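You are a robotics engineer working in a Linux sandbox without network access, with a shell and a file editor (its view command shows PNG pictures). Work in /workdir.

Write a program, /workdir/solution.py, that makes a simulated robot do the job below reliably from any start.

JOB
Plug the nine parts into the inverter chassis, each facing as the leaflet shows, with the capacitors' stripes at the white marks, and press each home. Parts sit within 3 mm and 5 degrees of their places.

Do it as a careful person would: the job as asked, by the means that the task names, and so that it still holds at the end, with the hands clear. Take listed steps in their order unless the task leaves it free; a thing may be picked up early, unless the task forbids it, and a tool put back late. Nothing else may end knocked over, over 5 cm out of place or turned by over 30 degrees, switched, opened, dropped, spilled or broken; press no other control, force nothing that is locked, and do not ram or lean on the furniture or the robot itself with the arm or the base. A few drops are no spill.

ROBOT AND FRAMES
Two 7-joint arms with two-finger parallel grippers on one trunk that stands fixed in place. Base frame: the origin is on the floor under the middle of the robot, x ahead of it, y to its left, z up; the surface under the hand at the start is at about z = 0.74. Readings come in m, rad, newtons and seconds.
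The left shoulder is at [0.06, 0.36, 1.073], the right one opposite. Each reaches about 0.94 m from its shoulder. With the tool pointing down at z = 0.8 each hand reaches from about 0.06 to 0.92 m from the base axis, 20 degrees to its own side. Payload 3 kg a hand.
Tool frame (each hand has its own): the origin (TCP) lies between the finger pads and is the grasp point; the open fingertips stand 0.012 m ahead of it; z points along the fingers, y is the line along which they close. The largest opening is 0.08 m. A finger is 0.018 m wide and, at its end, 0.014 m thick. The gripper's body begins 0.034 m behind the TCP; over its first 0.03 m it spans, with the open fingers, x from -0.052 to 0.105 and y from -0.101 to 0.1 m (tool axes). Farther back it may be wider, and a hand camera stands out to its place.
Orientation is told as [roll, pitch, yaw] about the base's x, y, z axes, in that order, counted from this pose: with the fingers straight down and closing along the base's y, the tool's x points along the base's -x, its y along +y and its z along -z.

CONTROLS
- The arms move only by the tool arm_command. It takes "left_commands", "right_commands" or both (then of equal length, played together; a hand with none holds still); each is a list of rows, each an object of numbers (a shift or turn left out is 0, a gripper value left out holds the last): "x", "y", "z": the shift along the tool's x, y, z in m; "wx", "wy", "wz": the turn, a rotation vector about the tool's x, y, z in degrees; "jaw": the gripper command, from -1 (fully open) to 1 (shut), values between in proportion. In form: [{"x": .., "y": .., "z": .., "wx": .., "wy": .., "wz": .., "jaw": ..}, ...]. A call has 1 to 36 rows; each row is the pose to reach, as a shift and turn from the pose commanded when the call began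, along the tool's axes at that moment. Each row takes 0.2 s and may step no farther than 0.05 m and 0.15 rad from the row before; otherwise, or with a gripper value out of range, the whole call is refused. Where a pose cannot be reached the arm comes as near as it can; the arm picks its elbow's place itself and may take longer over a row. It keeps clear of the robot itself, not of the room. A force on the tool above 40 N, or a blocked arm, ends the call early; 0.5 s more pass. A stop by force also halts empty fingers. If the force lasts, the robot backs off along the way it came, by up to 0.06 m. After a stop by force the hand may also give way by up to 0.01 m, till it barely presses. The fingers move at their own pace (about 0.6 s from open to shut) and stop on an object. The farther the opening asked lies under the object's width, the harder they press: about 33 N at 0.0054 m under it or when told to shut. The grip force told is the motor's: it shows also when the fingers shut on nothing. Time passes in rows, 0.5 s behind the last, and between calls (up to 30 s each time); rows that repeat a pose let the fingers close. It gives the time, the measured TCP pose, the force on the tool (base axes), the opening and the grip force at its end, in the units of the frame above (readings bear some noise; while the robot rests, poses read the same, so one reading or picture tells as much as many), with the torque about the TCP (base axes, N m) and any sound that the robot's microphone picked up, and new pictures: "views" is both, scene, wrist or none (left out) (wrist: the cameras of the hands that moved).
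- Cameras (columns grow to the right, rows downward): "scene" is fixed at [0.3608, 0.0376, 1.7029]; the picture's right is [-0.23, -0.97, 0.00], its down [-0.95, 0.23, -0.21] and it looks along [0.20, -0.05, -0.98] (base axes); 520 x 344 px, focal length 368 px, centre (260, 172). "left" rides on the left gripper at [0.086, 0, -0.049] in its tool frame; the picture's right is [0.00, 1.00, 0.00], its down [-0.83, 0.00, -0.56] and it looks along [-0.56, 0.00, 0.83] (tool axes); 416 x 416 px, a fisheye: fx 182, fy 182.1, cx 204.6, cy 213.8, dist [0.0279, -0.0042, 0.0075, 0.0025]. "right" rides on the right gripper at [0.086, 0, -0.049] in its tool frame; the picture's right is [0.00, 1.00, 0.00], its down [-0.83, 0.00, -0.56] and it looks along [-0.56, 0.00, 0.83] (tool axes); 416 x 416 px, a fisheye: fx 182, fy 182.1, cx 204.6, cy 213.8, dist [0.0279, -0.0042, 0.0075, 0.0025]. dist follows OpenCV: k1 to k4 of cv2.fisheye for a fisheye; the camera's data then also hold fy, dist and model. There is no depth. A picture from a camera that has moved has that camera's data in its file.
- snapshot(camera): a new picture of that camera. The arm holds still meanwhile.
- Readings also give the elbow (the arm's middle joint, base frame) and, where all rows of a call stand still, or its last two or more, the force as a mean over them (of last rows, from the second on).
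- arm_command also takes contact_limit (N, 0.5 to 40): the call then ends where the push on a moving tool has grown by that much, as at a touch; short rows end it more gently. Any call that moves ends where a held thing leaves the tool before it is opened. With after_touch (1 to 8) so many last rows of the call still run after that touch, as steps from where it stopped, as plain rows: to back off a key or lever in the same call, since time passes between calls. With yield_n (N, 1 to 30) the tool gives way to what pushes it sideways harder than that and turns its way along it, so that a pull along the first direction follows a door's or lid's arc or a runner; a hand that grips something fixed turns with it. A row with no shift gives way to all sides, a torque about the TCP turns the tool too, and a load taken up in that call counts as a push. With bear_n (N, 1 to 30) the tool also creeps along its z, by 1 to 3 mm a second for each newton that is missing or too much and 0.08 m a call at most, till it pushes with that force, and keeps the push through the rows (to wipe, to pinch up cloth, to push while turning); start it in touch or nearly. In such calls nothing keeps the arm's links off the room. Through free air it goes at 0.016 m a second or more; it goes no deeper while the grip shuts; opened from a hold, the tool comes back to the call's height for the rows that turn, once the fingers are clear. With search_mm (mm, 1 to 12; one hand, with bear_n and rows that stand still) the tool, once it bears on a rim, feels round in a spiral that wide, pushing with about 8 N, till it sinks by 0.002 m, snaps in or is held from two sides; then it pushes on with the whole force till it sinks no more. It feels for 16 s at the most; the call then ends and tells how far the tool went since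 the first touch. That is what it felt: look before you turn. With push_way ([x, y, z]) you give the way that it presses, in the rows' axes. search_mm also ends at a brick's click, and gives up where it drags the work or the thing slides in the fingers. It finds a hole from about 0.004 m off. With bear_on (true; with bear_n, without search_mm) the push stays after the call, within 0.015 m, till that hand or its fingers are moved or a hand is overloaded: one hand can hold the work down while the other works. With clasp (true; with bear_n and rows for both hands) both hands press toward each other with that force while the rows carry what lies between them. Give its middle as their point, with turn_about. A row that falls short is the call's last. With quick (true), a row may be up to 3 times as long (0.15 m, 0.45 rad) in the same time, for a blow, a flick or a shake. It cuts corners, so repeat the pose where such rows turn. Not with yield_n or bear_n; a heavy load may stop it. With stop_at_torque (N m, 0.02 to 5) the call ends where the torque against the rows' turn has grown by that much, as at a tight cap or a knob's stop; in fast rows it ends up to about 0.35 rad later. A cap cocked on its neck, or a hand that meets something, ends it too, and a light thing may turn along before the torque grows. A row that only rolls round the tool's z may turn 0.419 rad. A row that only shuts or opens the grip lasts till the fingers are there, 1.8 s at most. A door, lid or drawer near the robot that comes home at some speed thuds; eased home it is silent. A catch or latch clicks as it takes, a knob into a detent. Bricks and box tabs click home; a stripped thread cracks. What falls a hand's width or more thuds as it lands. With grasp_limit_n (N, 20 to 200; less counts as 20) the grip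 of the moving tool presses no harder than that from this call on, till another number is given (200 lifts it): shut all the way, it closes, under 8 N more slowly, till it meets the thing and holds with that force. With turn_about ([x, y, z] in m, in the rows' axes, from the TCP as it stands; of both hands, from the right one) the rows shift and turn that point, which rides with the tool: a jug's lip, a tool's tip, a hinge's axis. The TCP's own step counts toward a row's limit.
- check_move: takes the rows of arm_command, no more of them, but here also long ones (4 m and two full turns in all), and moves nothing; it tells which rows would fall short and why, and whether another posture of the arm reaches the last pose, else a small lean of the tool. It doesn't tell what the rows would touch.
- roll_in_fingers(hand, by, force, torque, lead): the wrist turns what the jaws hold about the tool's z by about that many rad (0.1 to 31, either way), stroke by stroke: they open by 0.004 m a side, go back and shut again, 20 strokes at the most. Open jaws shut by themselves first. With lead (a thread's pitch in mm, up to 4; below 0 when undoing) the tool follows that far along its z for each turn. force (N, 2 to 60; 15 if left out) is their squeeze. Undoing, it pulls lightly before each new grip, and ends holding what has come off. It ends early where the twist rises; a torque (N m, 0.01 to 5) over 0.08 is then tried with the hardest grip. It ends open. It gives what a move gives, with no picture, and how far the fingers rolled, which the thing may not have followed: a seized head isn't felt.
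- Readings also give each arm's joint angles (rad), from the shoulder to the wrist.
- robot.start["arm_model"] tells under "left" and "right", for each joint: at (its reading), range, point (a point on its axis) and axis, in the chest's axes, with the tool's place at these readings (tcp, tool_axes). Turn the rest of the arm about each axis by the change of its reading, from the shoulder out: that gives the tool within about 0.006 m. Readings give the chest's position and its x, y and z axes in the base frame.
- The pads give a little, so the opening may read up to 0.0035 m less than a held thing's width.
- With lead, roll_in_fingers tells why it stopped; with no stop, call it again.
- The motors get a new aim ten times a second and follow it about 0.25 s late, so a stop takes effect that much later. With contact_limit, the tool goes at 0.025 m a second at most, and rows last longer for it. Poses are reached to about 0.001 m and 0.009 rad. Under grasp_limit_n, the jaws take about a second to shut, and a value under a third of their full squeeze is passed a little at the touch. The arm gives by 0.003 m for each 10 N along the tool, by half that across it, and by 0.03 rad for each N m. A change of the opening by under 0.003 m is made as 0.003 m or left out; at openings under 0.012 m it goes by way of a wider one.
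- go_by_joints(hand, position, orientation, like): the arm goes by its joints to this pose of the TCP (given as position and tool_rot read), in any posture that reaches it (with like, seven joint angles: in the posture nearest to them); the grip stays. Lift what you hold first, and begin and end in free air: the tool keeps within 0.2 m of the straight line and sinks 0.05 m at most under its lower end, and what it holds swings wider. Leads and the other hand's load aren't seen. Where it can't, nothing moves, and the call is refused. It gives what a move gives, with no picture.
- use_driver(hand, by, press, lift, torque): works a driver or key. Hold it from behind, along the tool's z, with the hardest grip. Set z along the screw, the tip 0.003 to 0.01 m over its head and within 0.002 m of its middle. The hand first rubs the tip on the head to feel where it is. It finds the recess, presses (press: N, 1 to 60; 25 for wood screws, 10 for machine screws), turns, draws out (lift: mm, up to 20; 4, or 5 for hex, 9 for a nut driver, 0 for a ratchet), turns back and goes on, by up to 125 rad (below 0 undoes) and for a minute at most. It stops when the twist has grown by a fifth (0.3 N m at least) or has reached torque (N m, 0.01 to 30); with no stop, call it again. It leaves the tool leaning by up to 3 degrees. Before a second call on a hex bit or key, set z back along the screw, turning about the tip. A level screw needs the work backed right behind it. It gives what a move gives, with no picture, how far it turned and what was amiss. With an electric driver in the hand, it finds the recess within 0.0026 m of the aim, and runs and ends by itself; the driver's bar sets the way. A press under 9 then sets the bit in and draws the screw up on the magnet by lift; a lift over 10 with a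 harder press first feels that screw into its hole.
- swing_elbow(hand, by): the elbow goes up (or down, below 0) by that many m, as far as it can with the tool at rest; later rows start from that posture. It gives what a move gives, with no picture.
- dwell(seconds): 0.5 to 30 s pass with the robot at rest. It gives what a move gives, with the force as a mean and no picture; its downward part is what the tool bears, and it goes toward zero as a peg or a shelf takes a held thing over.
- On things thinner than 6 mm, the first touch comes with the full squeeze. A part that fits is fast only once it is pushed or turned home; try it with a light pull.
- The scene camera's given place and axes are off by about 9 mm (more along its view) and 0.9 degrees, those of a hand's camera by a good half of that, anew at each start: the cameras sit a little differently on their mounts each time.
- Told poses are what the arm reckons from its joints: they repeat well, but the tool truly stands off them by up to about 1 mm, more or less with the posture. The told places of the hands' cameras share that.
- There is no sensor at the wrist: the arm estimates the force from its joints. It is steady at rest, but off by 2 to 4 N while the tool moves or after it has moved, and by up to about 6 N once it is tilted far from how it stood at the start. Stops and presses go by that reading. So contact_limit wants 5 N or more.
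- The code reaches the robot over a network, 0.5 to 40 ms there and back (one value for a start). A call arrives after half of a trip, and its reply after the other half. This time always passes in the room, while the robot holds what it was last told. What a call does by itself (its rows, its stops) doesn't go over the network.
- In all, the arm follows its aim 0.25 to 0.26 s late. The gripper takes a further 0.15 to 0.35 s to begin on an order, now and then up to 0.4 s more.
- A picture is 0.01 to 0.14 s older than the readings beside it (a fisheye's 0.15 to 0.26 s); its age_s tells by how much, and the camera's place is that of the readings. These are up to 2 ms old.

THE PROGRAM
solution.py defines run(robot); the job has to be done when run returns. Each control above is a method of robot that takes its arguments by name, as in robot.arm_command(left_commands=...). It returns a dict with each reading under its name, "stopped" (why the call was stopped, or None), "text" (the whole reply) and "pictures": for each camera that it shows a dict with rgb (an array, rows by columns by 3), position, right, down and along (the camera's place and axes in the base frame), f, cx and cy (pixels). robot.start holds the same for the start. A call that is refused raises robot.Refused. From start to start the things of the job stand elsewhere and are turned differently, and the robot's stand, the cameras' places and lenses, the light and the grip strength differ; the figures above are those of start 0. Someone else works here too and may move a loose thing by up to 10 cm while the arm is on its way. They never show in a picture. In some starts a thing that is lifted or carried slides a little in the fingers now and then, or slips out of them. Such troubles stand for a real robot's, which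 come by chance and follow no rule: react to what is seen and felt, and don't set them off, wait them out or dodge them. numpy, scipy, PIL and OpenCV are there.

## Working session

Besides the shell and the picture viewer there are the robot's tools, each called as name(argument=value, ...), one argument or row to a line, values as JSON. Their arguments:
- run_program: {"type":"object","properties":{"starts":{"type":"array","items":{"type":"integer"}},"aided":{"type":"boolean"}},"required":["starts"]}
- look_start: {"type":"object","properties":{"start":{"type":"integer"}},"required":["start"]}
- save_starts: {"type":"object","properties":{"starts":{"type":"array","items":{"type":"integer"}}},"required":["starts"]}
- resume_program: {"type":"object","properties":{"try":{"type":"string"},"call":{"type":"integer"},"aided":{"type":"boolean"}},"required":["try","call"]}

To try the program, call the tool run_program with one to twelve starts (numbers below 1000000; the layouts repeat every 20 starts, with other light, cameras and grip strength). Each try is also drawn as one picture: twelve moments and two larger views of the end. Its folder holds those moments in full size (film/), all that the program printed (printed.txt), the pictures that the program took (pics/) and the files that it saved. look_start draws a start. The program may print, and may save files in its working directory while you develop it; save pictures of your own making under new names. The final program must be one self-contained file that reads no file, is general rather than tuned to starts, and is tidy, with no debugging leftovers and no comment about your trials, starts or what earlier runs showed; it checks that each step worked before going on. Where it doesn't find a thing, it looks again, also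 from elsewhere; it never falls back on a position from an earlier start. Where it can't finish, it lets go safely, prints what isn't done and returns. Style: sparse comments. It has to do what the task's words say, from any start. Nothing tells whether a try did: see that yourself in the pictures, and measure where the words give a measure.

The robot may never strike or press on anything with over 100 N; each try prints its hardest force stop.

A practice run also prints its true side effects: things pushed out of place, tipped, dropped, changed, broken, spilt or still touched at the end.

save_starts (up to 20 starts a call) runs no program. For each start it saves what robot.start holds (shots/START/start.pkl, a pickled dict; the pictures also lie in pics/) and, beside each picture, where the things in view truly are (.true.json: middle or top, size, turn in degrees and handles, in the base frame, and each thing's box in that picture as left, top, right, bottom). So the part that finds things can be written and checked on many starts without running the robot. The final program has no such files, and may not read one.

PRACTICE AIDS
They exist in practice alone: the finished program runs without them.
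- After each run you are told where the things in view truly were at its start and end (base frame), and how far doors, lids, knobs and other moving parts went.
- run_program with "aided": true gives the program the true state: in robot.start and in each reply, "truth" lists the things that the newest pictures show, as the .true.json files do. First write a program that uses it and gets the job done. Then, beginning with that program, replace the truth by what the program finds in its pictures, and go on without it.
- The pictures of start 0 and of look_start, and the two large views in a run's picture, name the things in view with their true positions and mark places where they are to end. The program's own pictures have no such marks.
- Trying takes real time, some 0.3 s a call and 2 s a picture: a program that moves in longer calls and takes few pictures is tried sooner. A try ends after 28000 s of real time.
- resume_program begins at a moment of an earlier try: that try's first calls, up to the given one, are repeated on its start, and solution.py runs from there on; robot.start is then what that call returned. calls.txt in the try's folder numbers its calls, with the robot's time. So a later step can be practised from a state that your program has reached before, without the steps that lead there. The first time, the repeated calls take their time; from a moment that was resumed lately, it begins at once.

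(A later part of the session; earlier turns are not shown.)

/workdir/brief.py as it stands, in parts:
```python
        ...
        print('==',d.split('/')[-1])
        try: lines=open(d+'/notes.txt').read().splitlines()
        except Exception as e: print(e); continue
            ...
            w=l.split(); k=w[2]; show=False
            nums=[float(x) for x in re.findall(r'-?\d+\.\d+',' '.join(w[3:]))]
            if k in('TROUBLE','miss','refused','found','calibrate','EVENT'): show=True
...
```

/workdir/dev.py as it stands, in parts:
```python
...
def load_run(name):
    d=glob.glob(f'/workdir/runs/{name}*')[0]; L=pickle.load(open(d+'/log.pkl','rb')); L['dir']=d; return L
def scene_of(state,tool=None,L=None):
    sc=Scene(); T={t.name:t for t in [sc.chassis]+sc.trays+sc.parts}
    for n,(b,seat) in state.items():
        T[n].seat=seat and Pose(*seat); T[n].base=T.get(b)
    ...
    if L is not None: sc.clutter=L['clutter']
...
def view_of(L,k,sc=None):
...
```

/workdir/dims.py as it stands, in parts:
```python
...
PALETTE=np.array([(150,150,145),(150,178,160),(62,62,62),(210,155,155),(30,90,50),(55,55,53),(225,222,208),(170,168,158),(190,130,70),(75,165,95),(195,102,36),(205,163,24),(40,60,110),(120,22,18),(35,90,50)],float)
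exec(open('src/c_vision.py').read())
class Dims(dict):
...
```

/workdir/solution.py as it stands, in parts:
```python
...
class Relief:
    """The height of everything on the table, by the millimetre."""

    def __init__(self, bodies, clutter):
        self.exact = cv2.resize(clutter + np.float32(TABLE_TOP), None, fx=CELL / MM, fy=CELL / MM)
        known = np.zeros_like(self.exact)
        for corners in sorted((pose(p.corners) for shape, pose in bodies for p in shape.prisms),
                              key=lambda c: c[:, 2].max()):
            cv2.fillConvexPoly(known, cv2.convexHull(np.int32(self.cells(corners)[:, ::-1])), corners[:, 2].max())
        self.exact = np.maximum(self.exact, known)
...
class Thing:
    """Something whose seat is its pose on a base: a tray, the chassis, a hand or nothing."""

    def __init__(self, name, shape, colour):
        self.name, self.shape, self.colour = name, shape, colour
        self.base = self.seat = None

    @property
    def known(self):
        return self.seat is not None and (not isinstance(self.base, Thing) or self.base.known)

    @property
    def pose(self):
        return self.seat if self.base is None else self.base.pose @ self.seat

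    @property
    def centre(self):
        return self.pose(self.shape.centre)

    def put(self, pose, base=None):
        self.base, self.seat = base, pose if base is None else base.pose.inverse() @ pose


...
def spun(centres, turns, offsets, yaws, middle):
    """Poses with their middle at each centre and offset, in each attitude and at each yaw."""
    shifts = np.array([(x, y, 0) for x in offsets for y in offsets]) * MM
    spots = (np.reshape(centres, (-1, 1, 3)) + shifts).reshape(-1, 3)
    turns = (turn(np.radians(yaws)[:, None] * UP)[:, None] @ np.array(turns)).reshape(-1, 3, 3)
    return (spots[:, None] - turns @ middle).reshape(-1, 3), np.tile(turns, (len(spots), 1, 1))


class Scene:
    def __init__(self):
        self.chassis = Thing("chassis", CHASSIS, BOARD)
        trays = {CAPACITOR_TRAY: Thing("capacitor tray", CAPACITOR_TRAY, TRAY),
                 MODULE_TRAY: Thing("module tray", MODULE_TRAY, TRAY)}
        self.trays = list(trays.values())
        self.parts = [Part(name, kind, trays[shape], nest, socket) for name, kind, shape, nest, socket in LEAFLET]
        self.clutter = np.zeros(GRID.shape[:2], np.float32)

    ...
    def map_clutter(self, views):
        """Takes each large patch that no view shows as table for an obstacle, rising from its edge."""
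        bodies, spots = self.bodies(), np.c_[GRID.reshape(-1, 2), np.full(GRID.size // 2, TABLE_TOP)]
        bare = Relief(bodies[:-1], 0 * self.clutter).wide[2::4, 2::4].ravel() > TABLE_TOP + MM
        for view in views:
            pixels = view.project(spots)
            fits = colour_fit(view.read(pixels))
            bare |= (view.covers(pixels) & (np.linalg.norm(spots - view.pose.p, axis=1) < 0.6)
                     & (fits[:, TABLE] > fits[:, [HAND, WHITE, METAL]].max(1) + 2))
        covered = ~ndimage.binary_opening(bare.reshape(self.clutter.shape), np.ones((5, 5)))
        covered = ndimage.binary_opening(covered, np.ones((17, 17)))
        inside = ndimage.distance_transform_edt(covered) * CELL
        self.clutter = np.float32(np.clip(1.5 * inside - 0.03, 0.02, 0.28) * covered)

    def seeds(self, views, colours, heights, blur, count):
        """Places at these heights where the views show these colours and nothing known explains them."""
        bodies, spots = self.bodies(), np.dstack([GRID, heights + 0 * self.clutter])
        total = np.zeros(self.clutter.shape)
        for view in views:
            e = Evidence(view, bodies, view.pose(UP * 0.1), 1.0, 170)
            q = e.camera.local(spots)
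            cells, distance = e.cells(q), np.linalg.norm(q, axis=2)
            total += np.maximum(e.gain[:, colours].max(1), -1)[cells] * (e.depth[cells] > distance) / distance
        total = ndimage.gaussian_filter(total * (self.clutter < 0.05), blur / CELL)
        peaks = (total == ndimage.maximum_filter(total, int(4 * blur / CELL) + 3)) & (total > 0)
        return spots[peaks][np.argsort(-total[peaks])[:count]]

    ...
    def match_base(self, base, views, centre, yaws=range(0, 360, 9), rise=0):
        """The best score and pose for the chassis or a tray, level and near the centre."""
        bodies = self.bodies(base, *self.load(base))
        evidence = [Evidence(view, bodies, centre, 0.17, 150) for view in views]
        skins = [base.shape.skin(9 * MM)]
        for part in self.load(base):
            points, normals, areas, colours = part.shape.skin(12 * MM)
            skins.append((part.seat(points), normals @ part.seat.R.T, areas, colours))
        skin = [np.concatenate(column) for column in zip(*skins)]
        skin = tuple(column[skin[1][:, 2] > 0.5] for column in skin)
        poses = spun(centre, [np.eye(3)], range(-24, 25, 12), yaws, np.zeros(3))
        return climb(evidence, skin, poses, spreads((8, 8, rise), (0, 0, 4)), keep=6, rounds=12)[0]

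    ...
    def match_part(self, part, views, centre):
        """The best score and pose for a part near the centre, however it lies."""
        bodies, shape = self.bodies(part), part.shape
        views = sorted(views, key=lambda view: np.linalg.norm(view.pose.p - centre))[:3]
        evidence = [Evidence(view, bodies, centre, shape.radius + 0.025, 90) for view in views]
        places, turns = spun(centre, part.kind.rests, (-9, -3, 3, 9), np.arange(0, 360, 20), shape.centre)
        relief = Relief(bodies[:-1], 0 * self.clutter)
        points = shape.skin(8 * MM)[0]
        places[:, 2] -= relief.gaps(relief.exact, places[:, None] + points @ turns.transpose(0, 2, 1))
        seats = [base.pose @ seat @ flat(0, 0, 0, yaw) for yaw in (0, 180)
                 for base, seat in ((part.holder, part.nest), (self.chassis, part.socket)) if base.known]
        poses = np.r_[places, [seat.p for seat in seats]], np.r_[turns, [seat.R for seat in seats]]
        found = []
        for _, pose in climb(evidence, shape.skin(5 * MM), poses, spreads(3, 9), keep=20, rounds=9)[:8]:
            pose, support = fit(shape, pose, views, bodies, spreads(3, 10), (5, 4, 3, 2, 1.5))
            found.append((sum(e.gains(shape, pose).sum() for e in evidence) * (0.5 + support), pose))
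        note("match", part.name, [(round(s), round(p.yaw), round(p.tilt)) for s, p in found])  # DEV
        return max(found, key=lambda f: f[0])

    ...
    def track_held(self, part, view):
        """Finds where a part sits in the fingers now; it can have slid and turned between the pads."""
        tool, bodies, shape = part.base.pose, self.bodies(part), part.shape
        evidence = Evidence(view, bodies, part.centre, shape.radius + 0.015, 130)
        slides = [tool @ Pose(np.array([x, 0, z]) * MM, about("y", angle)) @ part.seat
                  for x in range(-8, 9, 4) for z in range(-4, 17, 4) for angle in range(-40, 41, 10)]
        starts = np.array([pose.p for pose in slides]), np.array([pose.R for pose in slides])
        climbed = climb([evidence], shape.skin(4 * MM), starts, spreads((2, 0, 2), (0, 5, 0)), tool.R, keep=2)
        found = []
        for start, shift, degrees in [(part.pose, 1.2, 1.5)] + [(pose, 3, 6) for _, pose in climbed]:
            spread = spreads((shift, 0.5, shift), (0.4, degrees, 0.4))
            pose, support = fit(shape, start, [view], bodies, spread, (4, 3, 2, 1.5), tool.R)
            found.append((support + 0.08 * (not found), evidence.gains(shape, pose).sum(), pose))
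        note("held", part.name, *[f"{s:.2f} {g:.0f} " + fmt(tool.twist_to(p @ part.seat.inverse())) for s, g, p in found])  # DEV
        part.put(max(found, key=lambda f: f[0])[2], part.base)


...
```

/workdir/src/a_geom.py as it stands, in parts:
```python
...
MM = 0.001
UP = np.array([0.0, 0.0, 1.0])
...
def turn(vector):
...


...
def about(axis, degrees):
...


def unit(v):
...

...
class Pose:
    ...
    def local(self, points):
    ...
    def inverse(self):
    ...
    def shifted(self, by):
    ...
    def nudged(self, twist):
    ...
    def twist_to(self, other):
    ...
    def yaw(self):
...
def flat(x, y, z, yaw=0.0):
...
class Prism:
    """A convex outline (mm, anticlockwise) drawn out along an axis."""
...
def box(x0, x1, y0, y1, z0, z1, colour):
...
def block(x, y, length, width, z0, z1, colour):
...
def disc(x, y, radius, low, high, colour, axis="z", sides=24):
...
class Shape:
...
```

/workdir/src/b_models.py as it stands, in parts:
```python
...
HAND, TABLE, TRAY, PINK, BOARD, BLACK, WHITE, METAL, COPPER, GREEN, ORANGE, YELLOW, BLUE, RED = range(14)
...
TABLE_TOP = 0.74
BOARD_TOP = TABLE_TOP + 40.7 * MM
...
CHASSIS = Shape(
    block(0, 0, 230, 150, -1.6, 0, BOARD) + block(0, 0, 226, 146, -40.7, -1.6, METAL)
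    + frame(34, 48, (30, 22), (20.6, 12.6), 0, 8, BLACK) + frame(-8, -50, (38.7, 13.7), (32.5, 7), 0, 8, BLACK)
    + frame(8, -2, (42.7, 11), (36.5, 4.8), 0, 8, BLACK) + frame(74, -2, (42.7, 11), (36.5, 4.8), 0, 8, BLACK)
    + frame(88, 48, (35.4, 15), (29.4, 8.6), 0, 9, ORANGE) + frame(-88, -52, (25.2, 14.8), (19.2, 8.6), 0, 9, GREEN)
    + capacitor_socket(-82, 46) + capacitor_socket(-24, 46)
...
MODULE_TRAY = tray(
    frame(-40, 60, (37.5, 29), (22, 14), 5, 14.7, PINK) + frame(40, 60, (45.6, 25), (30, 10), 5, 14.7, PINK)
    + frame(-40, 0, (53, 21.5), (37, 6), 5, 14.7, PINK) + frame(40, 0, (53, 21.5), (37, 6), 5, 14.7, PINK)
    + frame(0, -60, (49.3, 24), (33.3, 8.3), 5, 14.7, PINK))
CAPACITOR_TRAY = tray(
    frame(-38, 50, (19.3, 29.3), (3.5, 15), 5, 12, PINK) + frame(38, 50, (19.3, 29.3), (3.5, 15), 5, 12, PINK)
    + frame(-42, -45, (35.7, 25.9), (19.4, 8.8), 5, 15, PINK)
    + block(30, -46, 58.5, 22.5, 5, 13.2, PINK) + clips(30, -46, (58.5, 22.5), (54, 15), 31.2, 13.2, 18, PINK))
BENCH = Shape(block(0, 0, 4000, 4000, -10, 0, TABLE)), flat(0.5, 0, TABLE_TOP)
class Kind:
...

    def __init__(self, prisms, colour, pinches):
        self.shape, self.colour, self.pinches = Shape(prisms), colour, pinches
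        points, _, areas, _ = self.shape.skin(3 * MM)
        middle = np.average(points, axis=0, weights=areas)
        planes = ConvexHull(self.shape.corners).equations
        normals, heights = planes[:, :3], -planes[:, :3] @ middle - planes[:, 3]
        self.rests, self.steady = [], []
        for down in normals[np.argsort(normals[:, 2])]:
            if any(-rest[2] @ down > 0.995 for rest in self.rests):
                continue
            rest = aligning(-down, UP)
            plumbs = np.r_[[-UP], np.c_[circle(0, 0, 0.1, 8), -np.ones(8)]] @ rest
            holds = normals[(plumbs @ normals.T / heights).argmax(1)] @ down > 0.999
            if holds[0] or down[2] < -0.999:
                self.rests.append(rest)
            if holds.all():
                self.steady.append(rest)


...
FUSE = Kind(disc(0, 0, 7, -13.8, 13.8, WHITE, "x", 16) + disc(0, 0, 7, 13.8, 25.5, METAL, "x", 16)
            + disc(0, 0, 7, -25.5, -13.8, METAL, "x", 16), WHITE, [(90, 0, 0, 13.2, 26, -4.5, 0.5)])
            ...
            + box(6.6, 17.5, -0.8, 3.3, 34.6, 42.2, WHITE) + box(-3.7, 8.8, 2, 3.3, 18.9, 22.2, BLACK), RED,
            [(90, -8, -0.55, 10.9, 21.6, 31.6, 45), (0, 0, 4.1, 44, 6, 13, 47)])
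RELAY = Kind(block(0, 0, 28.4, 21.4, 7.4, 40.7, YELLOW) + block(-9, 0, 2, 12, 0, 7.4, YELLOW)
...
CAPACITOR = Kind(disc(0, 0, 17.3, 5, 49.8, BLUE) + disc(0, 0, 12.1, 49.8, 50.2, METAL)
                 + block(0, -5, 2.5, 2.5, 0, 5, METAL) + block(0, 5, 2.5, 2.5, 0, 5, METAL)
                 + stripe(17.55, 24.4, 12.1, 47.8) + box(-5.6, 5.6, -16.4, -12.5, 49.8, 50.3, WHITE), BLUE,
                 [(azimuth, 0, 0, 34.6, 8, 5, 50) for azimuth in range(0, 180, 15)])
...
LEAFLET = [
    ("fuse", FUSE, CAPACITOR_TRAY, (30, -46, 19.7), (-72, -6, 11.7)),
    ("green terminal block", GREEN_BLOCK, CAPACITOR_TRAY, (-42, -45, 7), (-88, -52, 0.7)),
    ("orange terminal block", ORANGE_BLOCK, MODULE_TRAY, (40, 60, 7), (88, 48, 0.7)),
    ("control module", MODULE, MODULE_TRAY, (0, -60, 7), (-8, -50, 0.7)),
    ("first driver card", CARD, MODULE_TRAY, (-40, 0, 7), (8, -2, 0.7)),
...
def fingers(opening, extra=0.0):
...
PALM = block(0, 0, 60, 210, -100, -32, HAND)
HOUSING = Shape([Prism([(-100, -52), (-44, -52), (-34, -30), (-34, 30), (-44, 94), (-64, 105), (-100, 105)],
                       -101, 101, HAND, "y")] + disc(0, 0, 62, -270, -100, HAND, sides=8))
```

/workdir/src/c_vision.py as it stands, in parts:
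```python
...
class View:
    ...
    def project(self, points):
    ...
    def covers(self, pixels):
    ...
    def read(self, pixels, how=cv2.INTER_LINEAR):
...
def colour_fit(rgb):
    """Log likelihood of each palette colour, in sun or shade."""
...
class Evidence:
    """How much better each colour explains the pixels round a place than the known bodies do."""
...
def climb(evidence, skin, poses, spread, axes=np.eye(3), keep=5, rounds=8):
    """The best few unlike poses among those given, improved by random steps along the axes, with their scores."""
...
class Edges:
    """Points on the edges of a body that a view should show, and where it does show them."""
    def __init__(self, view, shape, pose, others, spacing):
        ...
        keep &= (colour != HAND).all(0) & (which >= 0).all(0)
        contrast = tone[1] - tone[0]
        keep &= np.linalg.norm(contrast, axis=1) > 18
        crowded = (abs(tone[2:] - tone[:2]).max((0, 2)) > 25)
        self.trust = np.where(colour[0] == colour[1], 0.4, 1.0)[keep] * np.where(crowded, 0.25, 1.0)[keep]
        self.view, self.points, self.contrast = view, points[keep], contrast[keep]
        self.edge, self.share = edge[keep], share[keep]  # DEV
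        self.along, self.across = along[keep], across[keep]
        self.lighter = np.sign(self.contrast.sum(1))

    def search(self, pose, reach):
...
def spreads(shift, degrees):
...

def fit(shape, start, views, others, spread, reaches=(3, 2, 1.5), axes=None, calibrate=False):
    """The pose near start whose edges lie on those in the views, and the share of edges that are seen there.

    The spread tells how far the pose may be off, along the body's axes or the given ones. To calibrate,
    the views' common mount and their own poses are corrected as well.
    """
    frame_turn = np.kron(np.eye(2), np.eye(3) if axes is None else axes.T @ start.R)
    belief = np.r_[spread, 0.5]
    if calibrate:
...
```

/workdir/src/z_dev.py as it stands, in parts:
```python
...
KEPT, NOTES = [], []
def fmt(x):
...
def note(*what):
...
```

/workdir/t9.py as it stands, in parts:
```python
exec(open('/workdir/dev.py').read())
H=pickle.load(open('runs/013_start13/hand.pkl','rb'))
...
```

```bash
cd /workdir && cp -r src src_v1 && python3 - <<'E'
p='src/b_models.py'; s=open(p).read()
a=s.index("HOUSING = ")
s=s[:a]+'''HOUSING = Shape([Prism([(-115, -31), (-34, -20), (-34, 20), (-115, 31)], -103, 103, HAND, "y"),
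                 Prism([(-100, 25), (-88, 25), (-46, 84), (-46, 98), (-68, 112), (-86, 92)], -14, 14, HAND, "y")]
                + box(-54, -20, -17, 17, -80, -44, HAND) + disc(0, 0, 48, -200, -110, HAND, sides=8))
'''
s=s.replace("[(90, -8, -0.55, 10.9, 21.6, 31.6, 45), (0, 0, 4.1, 44, 6, 13, 47)])","[(90, -8, -0.55, 10.9, 21.6, 31.6, 45), (0, 0, 4.1, 43.7, 6, 13, 47), (0, 0, 0, 43.7, 9.8, 7, 14)])")
open(p,'w').write(s)

p='src/c_vision.py'; s=open(p).read()
a=s.index("def fit(")
s=s[:a]+'''def fit(shape, start, views, others, spread, reaches, axes=None, calibrate=False):
    """The share of a body's edges that the views show at the best pose near start, and that pose.

    The spread tells how far the pose may be off, along the body's axes or the given ones. Glare and
    errors of size are allowed for. To calibrate, the views' mount and own poses are corrected as well.
    """
    small = shape.radius < 0.06
    frame_turn = np.kron(np.eye(2), np.eye(3) if axes is None else axes.T @ start.R)
    belief = np.r_[spread, 0.5, 0.015 if small else 1e-4]
    if calibrate:
        belief = np.r_[belief, spreads((5, 5, 9), 0.6), np.tile(spreads(0.4, 0.06), len(views))]
    stiffness = np.diag(belief ** -2)
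    stiffness[:6, :6] = frame_turn.T @ stiffness[:6, :6] @ frame_turn
    pose, swell, support = start, np.zeros(2), 0.0
    for reach in reaches:
        edges = [Edges(view, shape, pose, others, 2.0 if small else 4.0) for view in views]
        seen = [(k, e) for k, e in enumerate(edges) if len(e.points) > 2]
        if not seen:
            return 0.0, start
        for _, e in seen:
            e.search(pose, reach)
        for scale in (0.7, 0.5):
            state = np.r_[start.twist_to(pose), swell]
            if calibrate:
                state = np.r_[state, views[0].mount, np.concatenate([view.own for view in views])]
            normal, pull = stiffness.copy(), -stiffness @ state
            for k, e in seen:
                misses = e.misses(pose) + e.swelling @ swell
                slopes = np.zeros((len(misses), len(state)))
                slopes[:, :6], camera = e.slopes(pose)
                slopes[:, 6:8] = e.swelling
                if calibrate:
                    slopes[:, 8:14] = slopes[:, 14 + 6 * k:20 + 6 * k] = camera
                weights = e.weights(misses, reach * scale) / 0.7 ** 2
                normal += slopes.T @ (slopes * weights[:, None])
                pull -= slopes.T @ (weights * misses)
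            step = np.linalg.solve(normal, pull)
            pose, swell = pose.nudged(step[:6]), swell + step[6:8]
            if calibrate:
                views[0].mount += step[8:14]
                for view, own in zip(views, step[14:].reshape(-1, 6)):
                    view.own += own
        support = (sum(e.weights(e.misses(pose) + e.swelling @ swell, 1.5).sum() for _, e in seen)
                   / (sum(e.trust.sum() for _, e in seen) + 3))
    return support, pose
'''
s=s.replace("""        self.lighter = np.sign(self.contrast.sum(1))
""","""        outward = (self.slopes(pose)[0][:, :3] * (self.points - shape.centre)).sum(1)
        self.swelling = np.c_[np.sign(self.contrast.sum(1)), outward]
""")
open(p,'w').write(s)
E
cat > src/d_scene.py <<'E'


# ---------------------------------------------------------------- what stands where

AREA_CORNER, AREA_SIZE, CELL = np.array([0.14, -0.8]), np.array([0.96, 1.7]), 4 * MM
GRID = AREA_CORNER + (np.indices((AREA_SIZE / CELL).round().astype(int)).transpose(1, 2, 0) + 0.5) * CELL


def outline_points(prisms, step):
    ends = Shape(prisms).ends
    return np.concatenate([np.linspace(a, b, int(np.linalg.norm(b - a) / step) + 2) for a, b in ends])


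# One finger, with the strip that its tip sweeps as it closes.
FINGER_POINTS = np.unique(outline_points(fingers(0)[:2] + block(0, 0, 18, 10, 11.9, 12, HAND), 3 * MM).round(4), axis=0)
HOUSING_POINTS = np.r_[outline_points(HOUSING.prisms, 12 * MM), HOUSING.skin(14 * MM)[0]]
HOUSING_POINTS = HOUSING_POINTS[(HOUSING_POINTS[:, 2] > -0.07) | (np.arange(len(HOUSING_POINTS)) % 4 == 0)]


class Relief:
    """The height of everything on the table, by the millimetre."""

    def __init__(self, bodies, clutter):
        self.exact = cv2.resize(clutter + np.float32(TABLE_TOP), None, fx=CELL / MM, fy=CELL / MM)
        known = np.zeros_like(self.exact)
        for corners in sorted((pose(p.corners) for shape, pose in bodies for p in shape.prisms),
                              key=lambda c: c[:, 2].max()):
            cv2.fillConvexPoly(known, cv2.convexHull(np.int32(self.cells(corners)[:, ::-1])), corners[:, 2].max())
        self.exact = np.maximum(self.exact, known)
        self.near, self.wide = (cv2.dilate(self.exact, np.ones((n, n), np.uint8)) for n in (3, 15))

    def cells(self, points):
        return np.clip((points[..., :2] - AREA_CORNER) / MM, 0, np.array(self.exact.shape) - 1).astype(int)

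    def gaps(self, heights, points):
        cells = self.cells(points)
        return (points[..., 2] - heights[cells[..., 0], cells[..., 1]]).min(-1)

    def clearance(self, places, turns, openings):
        """How far the hand stays above everything at each of many poses."""
        found = []
        for k in range(0, len(places), 400):
            p, across = places[k:k + 400, None], turns[k:k + 400].transpose(0, 2, 1)
            finger = FINGER_POINTS + openings[k:k + 400, None, None] * (0, 0.5, 0)
            found.append(np.min([self.gaps(self.near, p + finger @ across),
                                 self.gaps(self.near, p + finger * (1, -1, 1) @ across),
                                 self.gaps(self.wide, p + HOUSING_POINTS @ across) - MM], axis=0))
        return np.concatenate(found + [[]])


class Thing:
    """Something whose seat is its pose on a base: a tray, the chassis, a hand or nothing."""

    def __init__(self, name, shape, colour):
        self.name, self.shape, self.colour = name, shape, colour
        self.base = self.seat = self.last_seen = None

    @property
    def known(self):
        return self.seat is not None and (not isinstance(self.base, Thing) or self.base.known)

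    @property
    def pose(self):
        return self.seat if self.base is None else self.base.pose @ self.seat

    @property
    def centre(self):
        return self.pose(self.shape.centre)

    def put(self, pose, base=None):
        self.base, self.seat = base, pose if base is None else base.pose.inverse() @ pose

    def lose(self):
        if self.known:
            self.last_seen = self.centre
        self.base = self.seat = None


class Part(Thing):
    def __init__(self, name, kind, holder, nest, socket):
        super().__init__(name, kind.shape, kind.colour)
        self.kind, self.holder = kind, holder
        self.nest, self.socket = Pose(np.array(nest) * MM), Pose(np.array(socket) * MM)
        self.base, self.seat = holder, self.nest
        self.width, self.pressed = 0.0, False

    @property
    def held(self):
        return isinstance(self.base, Arm)

    def put(self, pose, base=None):
        """The fuse is alike all round and at both ends, so it is kept in the attitude nearest to upright."""
        if self.kind is FUSE and not isinstance(base, Arm) and abs(pose.R[2, 0]) < 0.9:
            along = pose.R[:, 0] * (-1 if base is not None and pose.R[:, 0] @ base.pose.R[:, 0] < 0 else 1)
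            across = unit(np.cross(UP, along))
            pose = Pose(pose.p, np.c_[along, across, np.cross(along, across)])
        super().put(pose, base)


def spun(centres, turns, offsets, yaws, middle):
    """Poses with their middle at each centre and offset, in each attitude and at each yaw."""
    shifts = np.array([(x, y, 0) for x in offsets for y in offsets]) * MM
    spots = (np.reshape(centres, (-1, 1, 3)) + shifts).reshape(-1, 3)
    turns = (turn(np.radians(yaws)[:, None] * UP)[:, None] @ np.array(turns)).reshape(-1, 3, 3)
    return (spots[:, None] - turns @ middle).reshape(-1, 3), np.tile(turns, (len(spots), 1, 1))


def best(scored):
    return max(scored, key=lambda entry: entry[0])


class Scene:
    def __init__(self):
        self.chassis = Thing("chassis", CHASSIS, BOARD)
        trays = {CAPACITOR_TRAY: Thing("capacitor tray", CAPACITOR_TRAY, TRAY),
                 MODULE_TRAY: Thing("module tray", MODULE_TRAY, TRAY)}
        self.trays = list(trays.values())
        self.bases = [self.chassis] + self.trays
        self.parts = [Part(name, kind, trays[shape], nest, socket) for name, kind, shape, nest, socket in LEAFLET]
        self.clutter = np.zeros(GRID.shape[:2], np.float32)

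    def bodies(self, *without):
        return [(t.shape, t.pose) for t in self.bases + self.parts if t.known and t not in without] + [BENCH]

    def relief(self, *without):
        return Relief(self.bodies(*without)[:-1], self.clutter)

    def load(self, base):
        return [part for part in self.parts if part.base is base]

    def base_under(self, place):
        for base in self.bases:
            if base.known and (abs(base.pose.local(place)) < base.shape.corners.max(0))[:2].all():
                return base
        return None

    def map_clutter(self, views):
        """Takes each large patch that no view shows as table for an obstacle, rising from its edge."""
        bodies, spots = self.bodies(), np.c_[GRID.reshape(-1, 2), np.full(GRID.size // 2, TABLE_TOP)]
        bare = Relief(bodies[:-1], 0 * self.clutter).wide[2::4, 2::4].ravel() > TABLE_TOP + MM
        for view in views:
            pixels = view.project(spots)
            fits = colour_fit(view.read(pixels))
            bare |= (view.covers(pixels) & (np.linalg.norm(spots - view.pose.p, axis=1) < 0.6)
                     & (fits[:, TABLE] > fits[:, [HAND, WHITE, METAL]].max(1) + 2))
        covered = ~ndimage.binary_opening(bare.reshape(self.clutter.shape), np.ones((5, 5)))
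        covered = ndimage.binary_opening(covered, np.ones((17, 17)))
        inside = ndimage.distance_transform_edt(covered) * CELL
        self.clutter = np.float32(np.clip(1.5 * inside - 0.03, 0.02, 0.28) * covered)

    def seeds(self, views, colours, heights, blur, count):
        """Places at these heights where the views show these colours and nothing known explains them."""
        bodies, spots = self.bodies(), np.dstack([GRID, heights + 0 * self.clutter])
        total = np.zeros(self.clutter.shape)
        for view in views:
            e = Evidence(view, bodies, view.pose(UP * 0.1), 1.0, 170)
            q = e.camera.local(spots)
            cells, distance = e.cells(q), np.linalg.norm(q, axis=2)
            total += np.maximum(e.gain[:, colours].max(1), -1)[cells] * (e.depth[cells] > distance) / distance
        total = ndimage.gaussian_filter(total * (self.clutter < 0.05), blur / CELL)
        peaks = (total == ndimage.maximum_filter(total, int(4 * blur / CELL) + 3)) & (total > 0)
        return list(spots[peaks][np.argsort(-total[peaks])[:count]])

    def base_seeds(self, base, views):
        colours, level = ([BOARD], BOARD_TOP) if base is self.chassis else ([TRAY, PINK], TABLE_TOP)
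        return [seed - 6 * MM * UP for seed in self.seeds(views, colours, level + 6 * MM, 0.04, 2)]

    def part_seeds(self, part, views):
        return self.seeds(views, [part.colour], self.relief().exact[2::4, 2::4] + 8 * MM, 6 * MM, 4)

    def presence(self, thing, pose, views):
        """From -1 to 1: how well the colours in the views bear out a thing at this pose."""
        bodies, shape = self.bodies(thing), thing.shape
        gains = np.concatenate([Evidence(view, bodies, pose(shape.centre), shape.radius, 60).gains(shape, pose, True)
                                for view in views] + [[]])
        return gains.sum() / (abs(gains).sum() + 60)

    def match_base(self, base, views, centre, yaws=range(0, 360, 9), rise=0):
        """The best score and pose for the chassis or a tray, level and near the centre."""
        bodies = self.bodies(base, *self.load(base))
        evidence = [Evidence(view, bodies, centre, 0.17, 150) for view in views]
        skins = [base.shape.skin(7 * MM)]
        for part in self.load(base):
            points, normals, areas, colours = part.shape.skin(12 * MM)
            skins.append((part.seat(points), normals @ part.seat.R.T, areas, colours))
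        skin = [np.concatenate(column) for column in zip(*skins)]
        skin = tuple(column[skin[1][:, 2] > 0.5] for column in skin)
        poses = spun(centre, [np.eye(3)], range(-24, 25, 12), yaws, np.zeros(3))
        return climb(evidence, skin, poses, spreads((8, 8, rise), (0, 0, 4)), keep=6, rounds=12)[0]

    def match_part(self, part, views, centre):
        """The best score and pose for a part near the centre, however it lies."""
        bodies, shape = self.bodies(part), part.shape
        views = sorted(views, key=lambda view: np.linalg.norm(view.pose.p - centre))[:3]
        evidence = [Evidence(view, bodies, centre, shape.radius + 0.025, 90) for view in views]
        places, turns = spun(centre, part.kind.rests, (-9, -3, 3, 9), np.arange(0, 360, 20), shape.centre)
        relief = Relief(bodies[:-1], 0 * self.clutter)
        points = shape.skin(8 * MM)[0]
        places[:, 2] -= relief.gaps(relief.exact, places[:, None] + points @ turns.transpose(0, 2, 1))
        starts = [pose for _, pose in climb(evidence, shape.skin(5 * MM), (places, turns), spreads(3, 9), keep=20)[:8]]
        seats = [base.pose @ seat @ flat(0, 0, 0, yaw) for yaw in (0, 180)
                 for base, seat in ((part.holder, part.nest), (self.chassis, part.socket)) if base.known]
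        found = []
        for start in starts + [seat for seat in seats if np.linalg.norm(seat(shape.centre) - centre) < 0.03]:
            support, pose = fit(shape, start, views, bodies, spreads(3, 10), (5, 4, 3, 2, 1.5))
            found.append((sum(e.gains(shape, pose).sum() for e in evidence) * (0.5 + support), pose))
        note("match", part.name, [(round(s), round(p.yaw), round(p.tilt)) for s, p in found])  # DEV
        return best(found)

    def calibrate(self, views):
        """Corrects the chassis' pose and the camera mount that the views share; true if the views agree."""
        chassis, bodies = self.chassis, self.bodies(self.chassis)
        for _ in range(3):
            supports = []
            for view in views:
                view.own = np.zeros(6)
                rough = self.match_base(chassis, [view], chassis.pose.p, [chassis.pose.yaw], rise=8)[1]
                support, seen = best(fit(CHASSIS, start, [view], bodies, spreads(6, 0.7), (10, 7, 5, 3, 2))
                                     for start in (chassis.pose, rough))
                view.own = view.told.twist_to(chassis.pose @ seen.inverse() @ view.pose) - view.mount
                supports.append(support)
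            good = [view for view, support in zip(views, supports) if support >= 0.68 * max(supports)]
            start = flat(*chassis.pose.p[:2], BOARD_TOP, chassis.pose.yaw)
            support, pose = fit(CHASSIS, start, good, bodies, spreads((9, 9, 0.3), (0.05, 0.05, 4)), (3, 3, 2, 1.5),
                                calibrate=True)
            note("calibrate", support, np.round(supports, 2), views[0].mount, pose.p, pose.yaw, max(np.linalg.norm(view.own[:3]) for view in good) * 1000)  # DEV
            chassis.put(pose)
            if len(good) == len(views):
                break
        return len(good) > 3 and support > 0.45 and max(np.linalg.norm(view.own[:3]) for view in good) < 3 * MM

    def confirm(self, thing, views, starts, spread):
        """Fits a thing from each start, the first preferred, and puts it there if the views bear it out."""
        bodies, found = self.bodies(thing, *self.load(thing)), []
        for start in starts:
            thing.put(start, thing.base)
            support, pose = fit(thing.shape, start, views, self.bodies(thing), spread,
                                (7, 5, 3, 2, 1.5) if found else (4, 3, 2, 1.5), np.eye(3))
            found.append((support - 0.06 * bool(found), support, pose))
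        _, support, pose = best(found)
        thing.put(pose, thing.base)
        presence = self.presence(thing, pose, views)
        note("track", thing.name, support, presence, starts[0].twist_to(pose), "other" if pose is not found[0][2] else "")  # DEV
        if support > 0.36 and support + presence > 0.75:
            return True
        thing.put(starts[0], thing.base)
        return False

    def track_base(self, base, views):
        """Corrects the pose of the chassis or a tray; false if it isn't near where it was."""
        start = flat(*base.pose.p[:2], BOARD_TOP if base is self.chassis else TABLE_TOP, base.pose.yaw)
        rough = self.match_base(base, views, start.p, [start.yaw])[1]
        return self.confirm(base, views, [start, rough], spreads((3, 3, 0.7), (0.15, 0.15, 2)))

    def track_part(self, part, views, spread):
        """Corrects the pose of a part; false if it isn't near where it was."""
        shape, bodies = part.shape, self.bodies(part)
        evidence = [Evidence(view, bodies, part.centre, shape.radius + 0.02, 90) for view in views]
        poses = spun(part.centre, [part.pose.R], range(-12, 13, 4), (-15, 0, 15), shape.centre)
        rough = climb(evidence, shape.skin(4 * MM), poses, spreads((2, 2, 0), (0, 0, 6)), keep=1)[0][1]
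        return self.confirm(part, views, [part.pose, rough], spread)

    def track_held(self, part, view):
        """Finds where a part sits in the fingers now; it can have slid and turned between the pads."""
        tool, bodies, shape = part.base.pose, self.bodies(part), part.shape
        evidence = Evidence(view, bodies, part.centre, shape.radius + 0.015, 130)
        slides = [tool @ Pose(np.array([x, 0, z]) * MM, about("y", angle)) @ part.seat
                  for x in range(-8, 9, 4) for z in range(-4, 17, 4) for angle in range(-40, 41, 10)]
        poses = np.array([pose.p for pose in slides]), np.array([pose.R for pose in slides])
        climbed = climb([evidence], shape.skin(4 * MM), poses, spreads((2, 0, 2), (0, 5, 0)), tool.R, keep=2)
        starts = [(part.pose, 0.8, 1.5)] + [(part.pose.shifted(-drop * MM * UP), 1.5, 4) for drop in (2, 5, 8)]
        found = []
        for start, shift, degrees in starts + [(pose, 3, 6) for _, pose in climbed]:
            spread = spreads((shift, 0.5, shift), (0.4, degrees, 1.5 if part.kind is CAPACITOR else 0.4))
            support, pose = fit(shape, start, [view], bodies, spread, (4, 3, 2, 1.5), tool.R)
            found.append((support - 0.08 * bool(found), pose))
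        note("held", part.name, *[f"{s:.2f} " + fmt(tool.twist_to(p @ part.seat.inverse())) for s, p in [best(found), found[0]]], np.round([f[0] for f in found], 2))  # DEV
        part.put(best(found)[1], part.base)
E
sed -i 's/bodies, found = self.bodies(thing, \*self.load(thing)), \[\]/found = []/' src/d_scene.py
cat > t10.py <<'E'
exec(open('/workdir/dev.py').read())
import re
rng=np.random.default_rng(0); B=[];P=[];Hd=[]
def nums(): return [float(x) for x in re.findall(r'-?\d+\.\d+',NOTES[-1][8:])][:2]
for r in sys.argv[1:]:
    L=load_run(r); lines=open(L['dir']+'/notes.txt').read().splitlines()
    for i,l in enumerate(lines[:-1]):
        w=l.split(); k=int(w[1][1:])
        nxt=lines[i+1].split()[2]
        if w[2]=='track' and nxt=='grip' or w[2]=='held':
            c=L['views'][k]; sc=scene_of(c['state'],c['tool']); v=view_of(L,k,sc)
            name=[n for n in sc.T if n in l][0]; p=sc.T[name]
            base=sc.chassis if w[2]=='held' else p.base
            def trial(t,f,out):
                p0=t.pose; row=[]
                for d in(0,4,8,15,40,90):
                    a=rng.random()*6.28; t.put(p0.shifted(d*MM*np.array([np.cos(a),np.sin(a),0]))@flat(0,0,0,rng.normal()*d*.2),t.base)
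                    ok=f()
                    if d==0: ref=t.pose
                    row.append((ok,*nums(),np.linalg.norm(t.pose.p-ref.p)*1000))
                t.put(ref,t.base); out.append((t.name,row))
            if base is not None: trial(base,lambda:sc.track_base(base,[v]),B)
            if w[2]=='track': trial(p,lambda:sc.track_part(p,[v],spreads((1.5,1.5,.4),(.5,.5,3))),P)
            else:
                p.base=type('A',(Arm,),{'pose':Pose(*c['tool']),'__init__':lambda s:None})(); p.seat=Pose(*c['state'][name][1]); sc.track_held(p,v); Hd.append(NOTES[-1][15:])
for X in(B,P):
    R=np.array([r for n,r in X],float); o=np.argsort(R[:,0,1]+R[:,0,2])[:5]; print('right: fails',int((R[:,0,0]==0).sum()),'of',len(R),[(X[i][0][-9:],*np.round(R[i,0,1:3],2).tolist()) for i in o],'min support',np.round(np.sort(R[:,0,1])[:4],2))
    for j,d in enumerate((4,8,15,40,90)):
        r=R[:,j+1]; bad=np.flatnonzero((r[:,0]>0)&(r[:,3]>2.2)); print(' ',d,'rejected',int((r[:,0]==0).sum()),'wrongly accepted',len(bad),[(X[i][0][-7:],*np.round(r[i,1:],2).tolist()) for i in bad[:6]])
for h in sorted(Hd): print(h[:h.index(']')+1],h[h.rindex('['):])
E
export OMP_NUM_THREADS=1 OPENBLAS_NUM_THREADS=1; (python3 t10.py 010 011_start24 > o1.txt 2>&1 & python3 t10.py 011_start31 011_start21 > o2.txt 2>&1; wait); cat o1.txt o2.txt | cut -c1-260
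```

```text
right: fails 0 of 33 [('chassis', 0.54, 0.71), ('chassis', 0.63, 0.73), ('chassis', 0.68, 0.71), ('chassis', 0.62, 0.78), ('chassis', 0.52, 0.9)] min support [0.52 0.53 0.54 0.56]
  4 rejected 0 wrongly accepted 1 [('le tray', 0.48, 1.0, 4.08)]
  8 rejected 0 wrongly accepted 0 []
  15 rejected 0 wrongly accepted 0 []
  40 rejected 0 wrongly accepted 0 []
  90 rejected 30 wrongly accepted 0 []
right: fails 0 of 18 [('iver card', 0.63, 0.4), ('iver card', 0.7, 0.34), ('fuse', 0.66, 0.73), ('nal block', 0.52, 0.92), ('fuse', 0.73, 0.74)] min support [0.52 0.55 0.63 0.63]
  4 rejected 0 wrongly accepted 1 [('fuse', 0.44, 0.84, 11.59)]
  8 rejected 0 wrongly accepted 2 [('fuse', 0.44, 0.84, 11.78), ('fuse', 0.42, 0.83, 11.68)]
  15 rejected 0 wrongly accepted 1 [('er card', 0.53, 0.44, 8.26)]
  40 rejected 17 wrongly accepted 0 []
  90 rejected 18 wrongly accepted 0 []
 control module 0.61 [-0.1 0.3 0.0 | -0.07 -0.24 0.17] [610.0 520.0 190.0 | 9.74 29.79 29.22]
 control module 0.65 [0.2 0.5 0.2 | 0.15 -0.40 0.11] [650.0 560.0 210.0 | 9.17 33.23 20.05]
 first capacitor 0.64 [0.0 0.9 -0.5 | 0.25 -0.91 -0.27] [640.0 400.0 150.0 | 2.86 13.75 4.58]
 first capacitor 0.64 [0.5 -0.5 -0.4 | -0.10 -0.94 -0.13] [640.0 540.0 190.0 | 2.86 16.04 14.32]
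 first driver card 0.63 [0.2 0.1 -0.5 | 0.17 -0.50 0.22] [630.0 550.0 250.0 | 13.18 26.36 26.93]
 first driver card 0.80 [0.4 -0.1 -0.1 | -0.21 -0.52 0.09] [800.0 720.0 500.0 | 30.37 26.36 26.93]
 fuse 0.76 [-0.0 -0.2 0.1 | -0.00 -1.68 0.06] [760.0 680.0 210.0 | 20.05 12.61 20.05]
 fuse 0.83 [-0.8 0.5 -0.2 | 0.00 0.23 0.24] [830.0 750.0 200.0 | 18.33 10.89 4.58]
 green terminal block 0.76 [-0.7 0.5 -0.0 | -0.01 1.31 0.11] [760.0 680.0 320.0 | 17.19 28.07 38.96]
 green terminal block 0.83 [-0.8 0.6 0.4 | 0.10 2.17 0.10] [830.0 750.0 370.0 | 20.63 40.11 17.19]
 orange terminal block 0.62 [-0.9 0.0 -0.7 | 0.01 0.64 -0.06] [620.0 590.0 200.0 | 18.91 30.37 32.09]
 orange terminal block 0.86 [0.1 0.2 -0.1 | 0.14 -0.33 0.14] [860.0 780.0 100.0 | 22.35 15.47 23.49]
 relay 0.71 [0.6 -0.4 -0.5 | -0.16 -1.57 0.10] [710.0 630.0 240.0 | 21.77 34.38 18.33]
 relay 0.88 [-0.1 0.8 -0.8 | 0.12 -1.33 0.05] [880.0 370.0 320.0 | 18.33 25.21 36.10]
 second capacitor 0.64 [0.5 -0.4 0.1 | -0.15 -0.64 -0.33] [640.0 560.0 160.0 | 6.30 30.37 17.76]
 second capacitor 0.66 [0.1 1.0 -0.5 | 0.50 -0.89 -0.19] [660.0 580.0 130.0 | -0.57 33.23 18.33]
 second driver card 0.67 [0.5 0.4 -0.4 | 0.15 -0.90 0.25] [670.0 580.0 310.0 | 16.04 21.20 21.20]
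 second driver card 0.69 [0.7 0.2 0.1 | 0.21 -1.47 -0.15] [690.0 640.0 480.0 | 27.50 32.66 25.21]
right: fails 4 of 44 [('chassis', 0.68, -0.92), ('chassis', 0.72, -0.94), ('chassis', 0.48, 0.02), ('chassis', 0.59, 0.13), ('chassis', 0.64, 0.14)] min support [0.48 0.53 0.54 0.55]
  4 rejected 4 wrongly accepted 0 []
  8 rejected 5 wrongly accepted 0 []
  15 rejected 4 wrongly accepted 0 []
  40 rejected 4 wrongly accepted 0 []
  90 rejected 42 wrongly accepted 1 [('chassis', 0.44, 0.49, 57.18)]
right: fails 0 of 20 [('iver card', 0.57, 0.41), ('iver card', 0.52, 0.6), ('iver card', 0.76, 0.43), ('fuse', 0.56, 0.71), ('ol module', 0.59, 0.72)] min support [0.52 0.52 0.53 0.56]
  4 rejected 2 wrongly accepted 1 [('l block', 0.55, 0.96, 2.32)]
  8 rejected 0 wrongly accepted 2 [('fuse', 0.37, 0.94, 11.41), ('fuse', 0.44, 0.83, 11.67)]
  15 rejected 0 wrongly accepted 1 [('er card', 0.36, 0.7, 7.48)]
  40 rejected 20 wrongly accepted 0 []
  90 rejected 19 wrongly accepted 1 [('er card', 0.38, 0.39, 97.66)]
 control module 0.57 [0.3 0.1 -0.4 | -0.36 -0.71 0.43] [570.0 270.0 170.0 | 6.30 6.88 18.91]
 control module 0.64 [-0.6 0.5 -0.1 | 0.55 -0.11 -0.32] [640.0 240.0 150.0 | 8.59 32.09 20.05]
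 control module 0.79 [-2.8 -0.0 2.3 | -0.37 -0.15 0.02] [730.0 790.0 290.0 | 10.31 45.26 28.65]
 control module 0.80 [-0.5 0.4 0.5 | 0.43 -0.46 0.17] [800.0 730.0 730.0 | 41.25 14.90 21.77]
 control module 0.83 [-1.7 -0.0 0.4 | 0.32 4.94 0.01] [830.0 520.0 260.0 | 12.03 30.94 21.20]
 control module 0.91 [-1.0 0.2 -1.0 | 0.96 -0.03 0.14] [910.0 830.0 830.0 | 42.97 46.98 29.79]
 first capacitor 0.62 [0.0 0.7 -1.0 | 0.06 -0.78 -0.00] [620.0 140.0 80.0 | 3.44 30.94 25.78]
 first capacitor 0.69 [0.4 0.3 -0.2 | 0.48 -0.68 4.94] [690.0 630.0 240.0 | 14.32 20.05 11.46]
 first capacitor 0.70 [0.3 0.2 -0.0 | 0.52 -0.26 4.57] [700.0 620.0 220.0 | 14.90 34.95 23.49]
 first capacitor 0.71 [0.0 0.7 -0.7 | 0.58 -0.53 5.15] [710.0 620.0 210.0 | 14.90 21.20 24.64]
 first capacitor 0.71 [0.6 0.9 -0.4 | 0.67 -1.14 5.03] [710.0 630.0 200.0 | 13.18 36.10 22.35]
 first driver card 0.53 [-0.6 0.2 0.7 | -0.08 1.54 -0.09] [530.0 480.0 240.0 | 14.90 8.59 16.62]
 first driver card 0.54 [0.4 -0.1 -0.8 | -0.43 -0.89 0.17] [540.0 450.0 280.0 | 14.32 14.32 17.76]
 first driver card 0.75 [0.0 0.7 -0.6 | -0.29 -0.99 0.21] [750.0 510.0 470.0 | 22.92 23.49 24.64]
 fuse 0.47 [-0.2 0.4 1.4 | 0.00 1.78 0.17] [440.0 470.0 190.0 | 22.92 18.33 14.32]
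 fuse 0.54 [-0.2 0.5 0.4 | 0.00 -0.94 -0.03] [540.0 470.0 30.0 | 9.17 9.74 4.01]
 fuse 0.74 [-0.4 -0.0 0.1 | 0.00 0.30 0.07] [740.0 290.0 250.0 | 23.49 13.18 13.75]
 green terminal block 0.51 [0.1 0.7 0.0 | 0.12 -0.13 0.00] [510.0 440.0 220.0 | 10.31 27.50 19.48]
 green terminal block 0.69 [-0.1 0.4 0.0 | 0.11 0.15 0.00] [690.0 610.0 220.0 | 10.31 17.76 10.89]
 orange terminal block 0.78 [-0.4 -0.1 -0.4 | 0.03 -0.76 -0.09] [780.0 680.0 170.0 | 13.18 39.53 32.66]
 orange terminal block 0.82 [-0.1 -0.0 -0.8 | 0.13 -0.93 -0.08] [820.0 740.0 100.0 | 6.88 42.97 30.37]
 relay 0.69 [-0.0 -0.0 -0.9 | 0.12 -0.95 -0.13] [690.0 610.0 160.0 | 6.30 33.23 26.93]
 relay 0.85 [0.4 0.3 -0.5 | 0.22 -1.80 -0.06] [850.0 760.0 350.0 | 17.19 33.23 27.50]
 second capacitor 0.58 [-0.2 -0.2 -1.0 | 0.09 -0.90 -0.25] [580.0 290.0 110.0 | 0.57 29.79 17.76]
 second capacitor 0.64 [0.1 0.4 -0.9 | 0.01 -0.82 0.39] [640.0 230.0 140.0 | 5.73 35.52 26.93]
 second capacitor 0.83 [-0.4 0.3 -0.4 | -0.57 -0.08 0.11] [830.0 760.0 280.0 | 13.75 42.97 17.19]
 second driver card 0.43 [-0.0 -0.0 -0.1 | -0.13 0.00 -0.10] [430.0 360.0 170.0 | 9.17 9.17 20.63]
 second driver card 0.46 [0.4 0.3 -0.6 | 0.03 -0.67 -0.25] [460.0 380.0 190.0 | 9.74 14.32 21.77]
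 second driver card 0.72 [-0.5 0.1 -0.1 | 0.01 -0.12 -0.30] [720.0 460.0 370.0 | 24.06 20.63 28.65]
 second driver card 0.78 [-0.0 0.6 -0.9 | -0.24 -1.21 0.11] [780.0 510.0 410.0 | 22.35 21.20 26.93]
```

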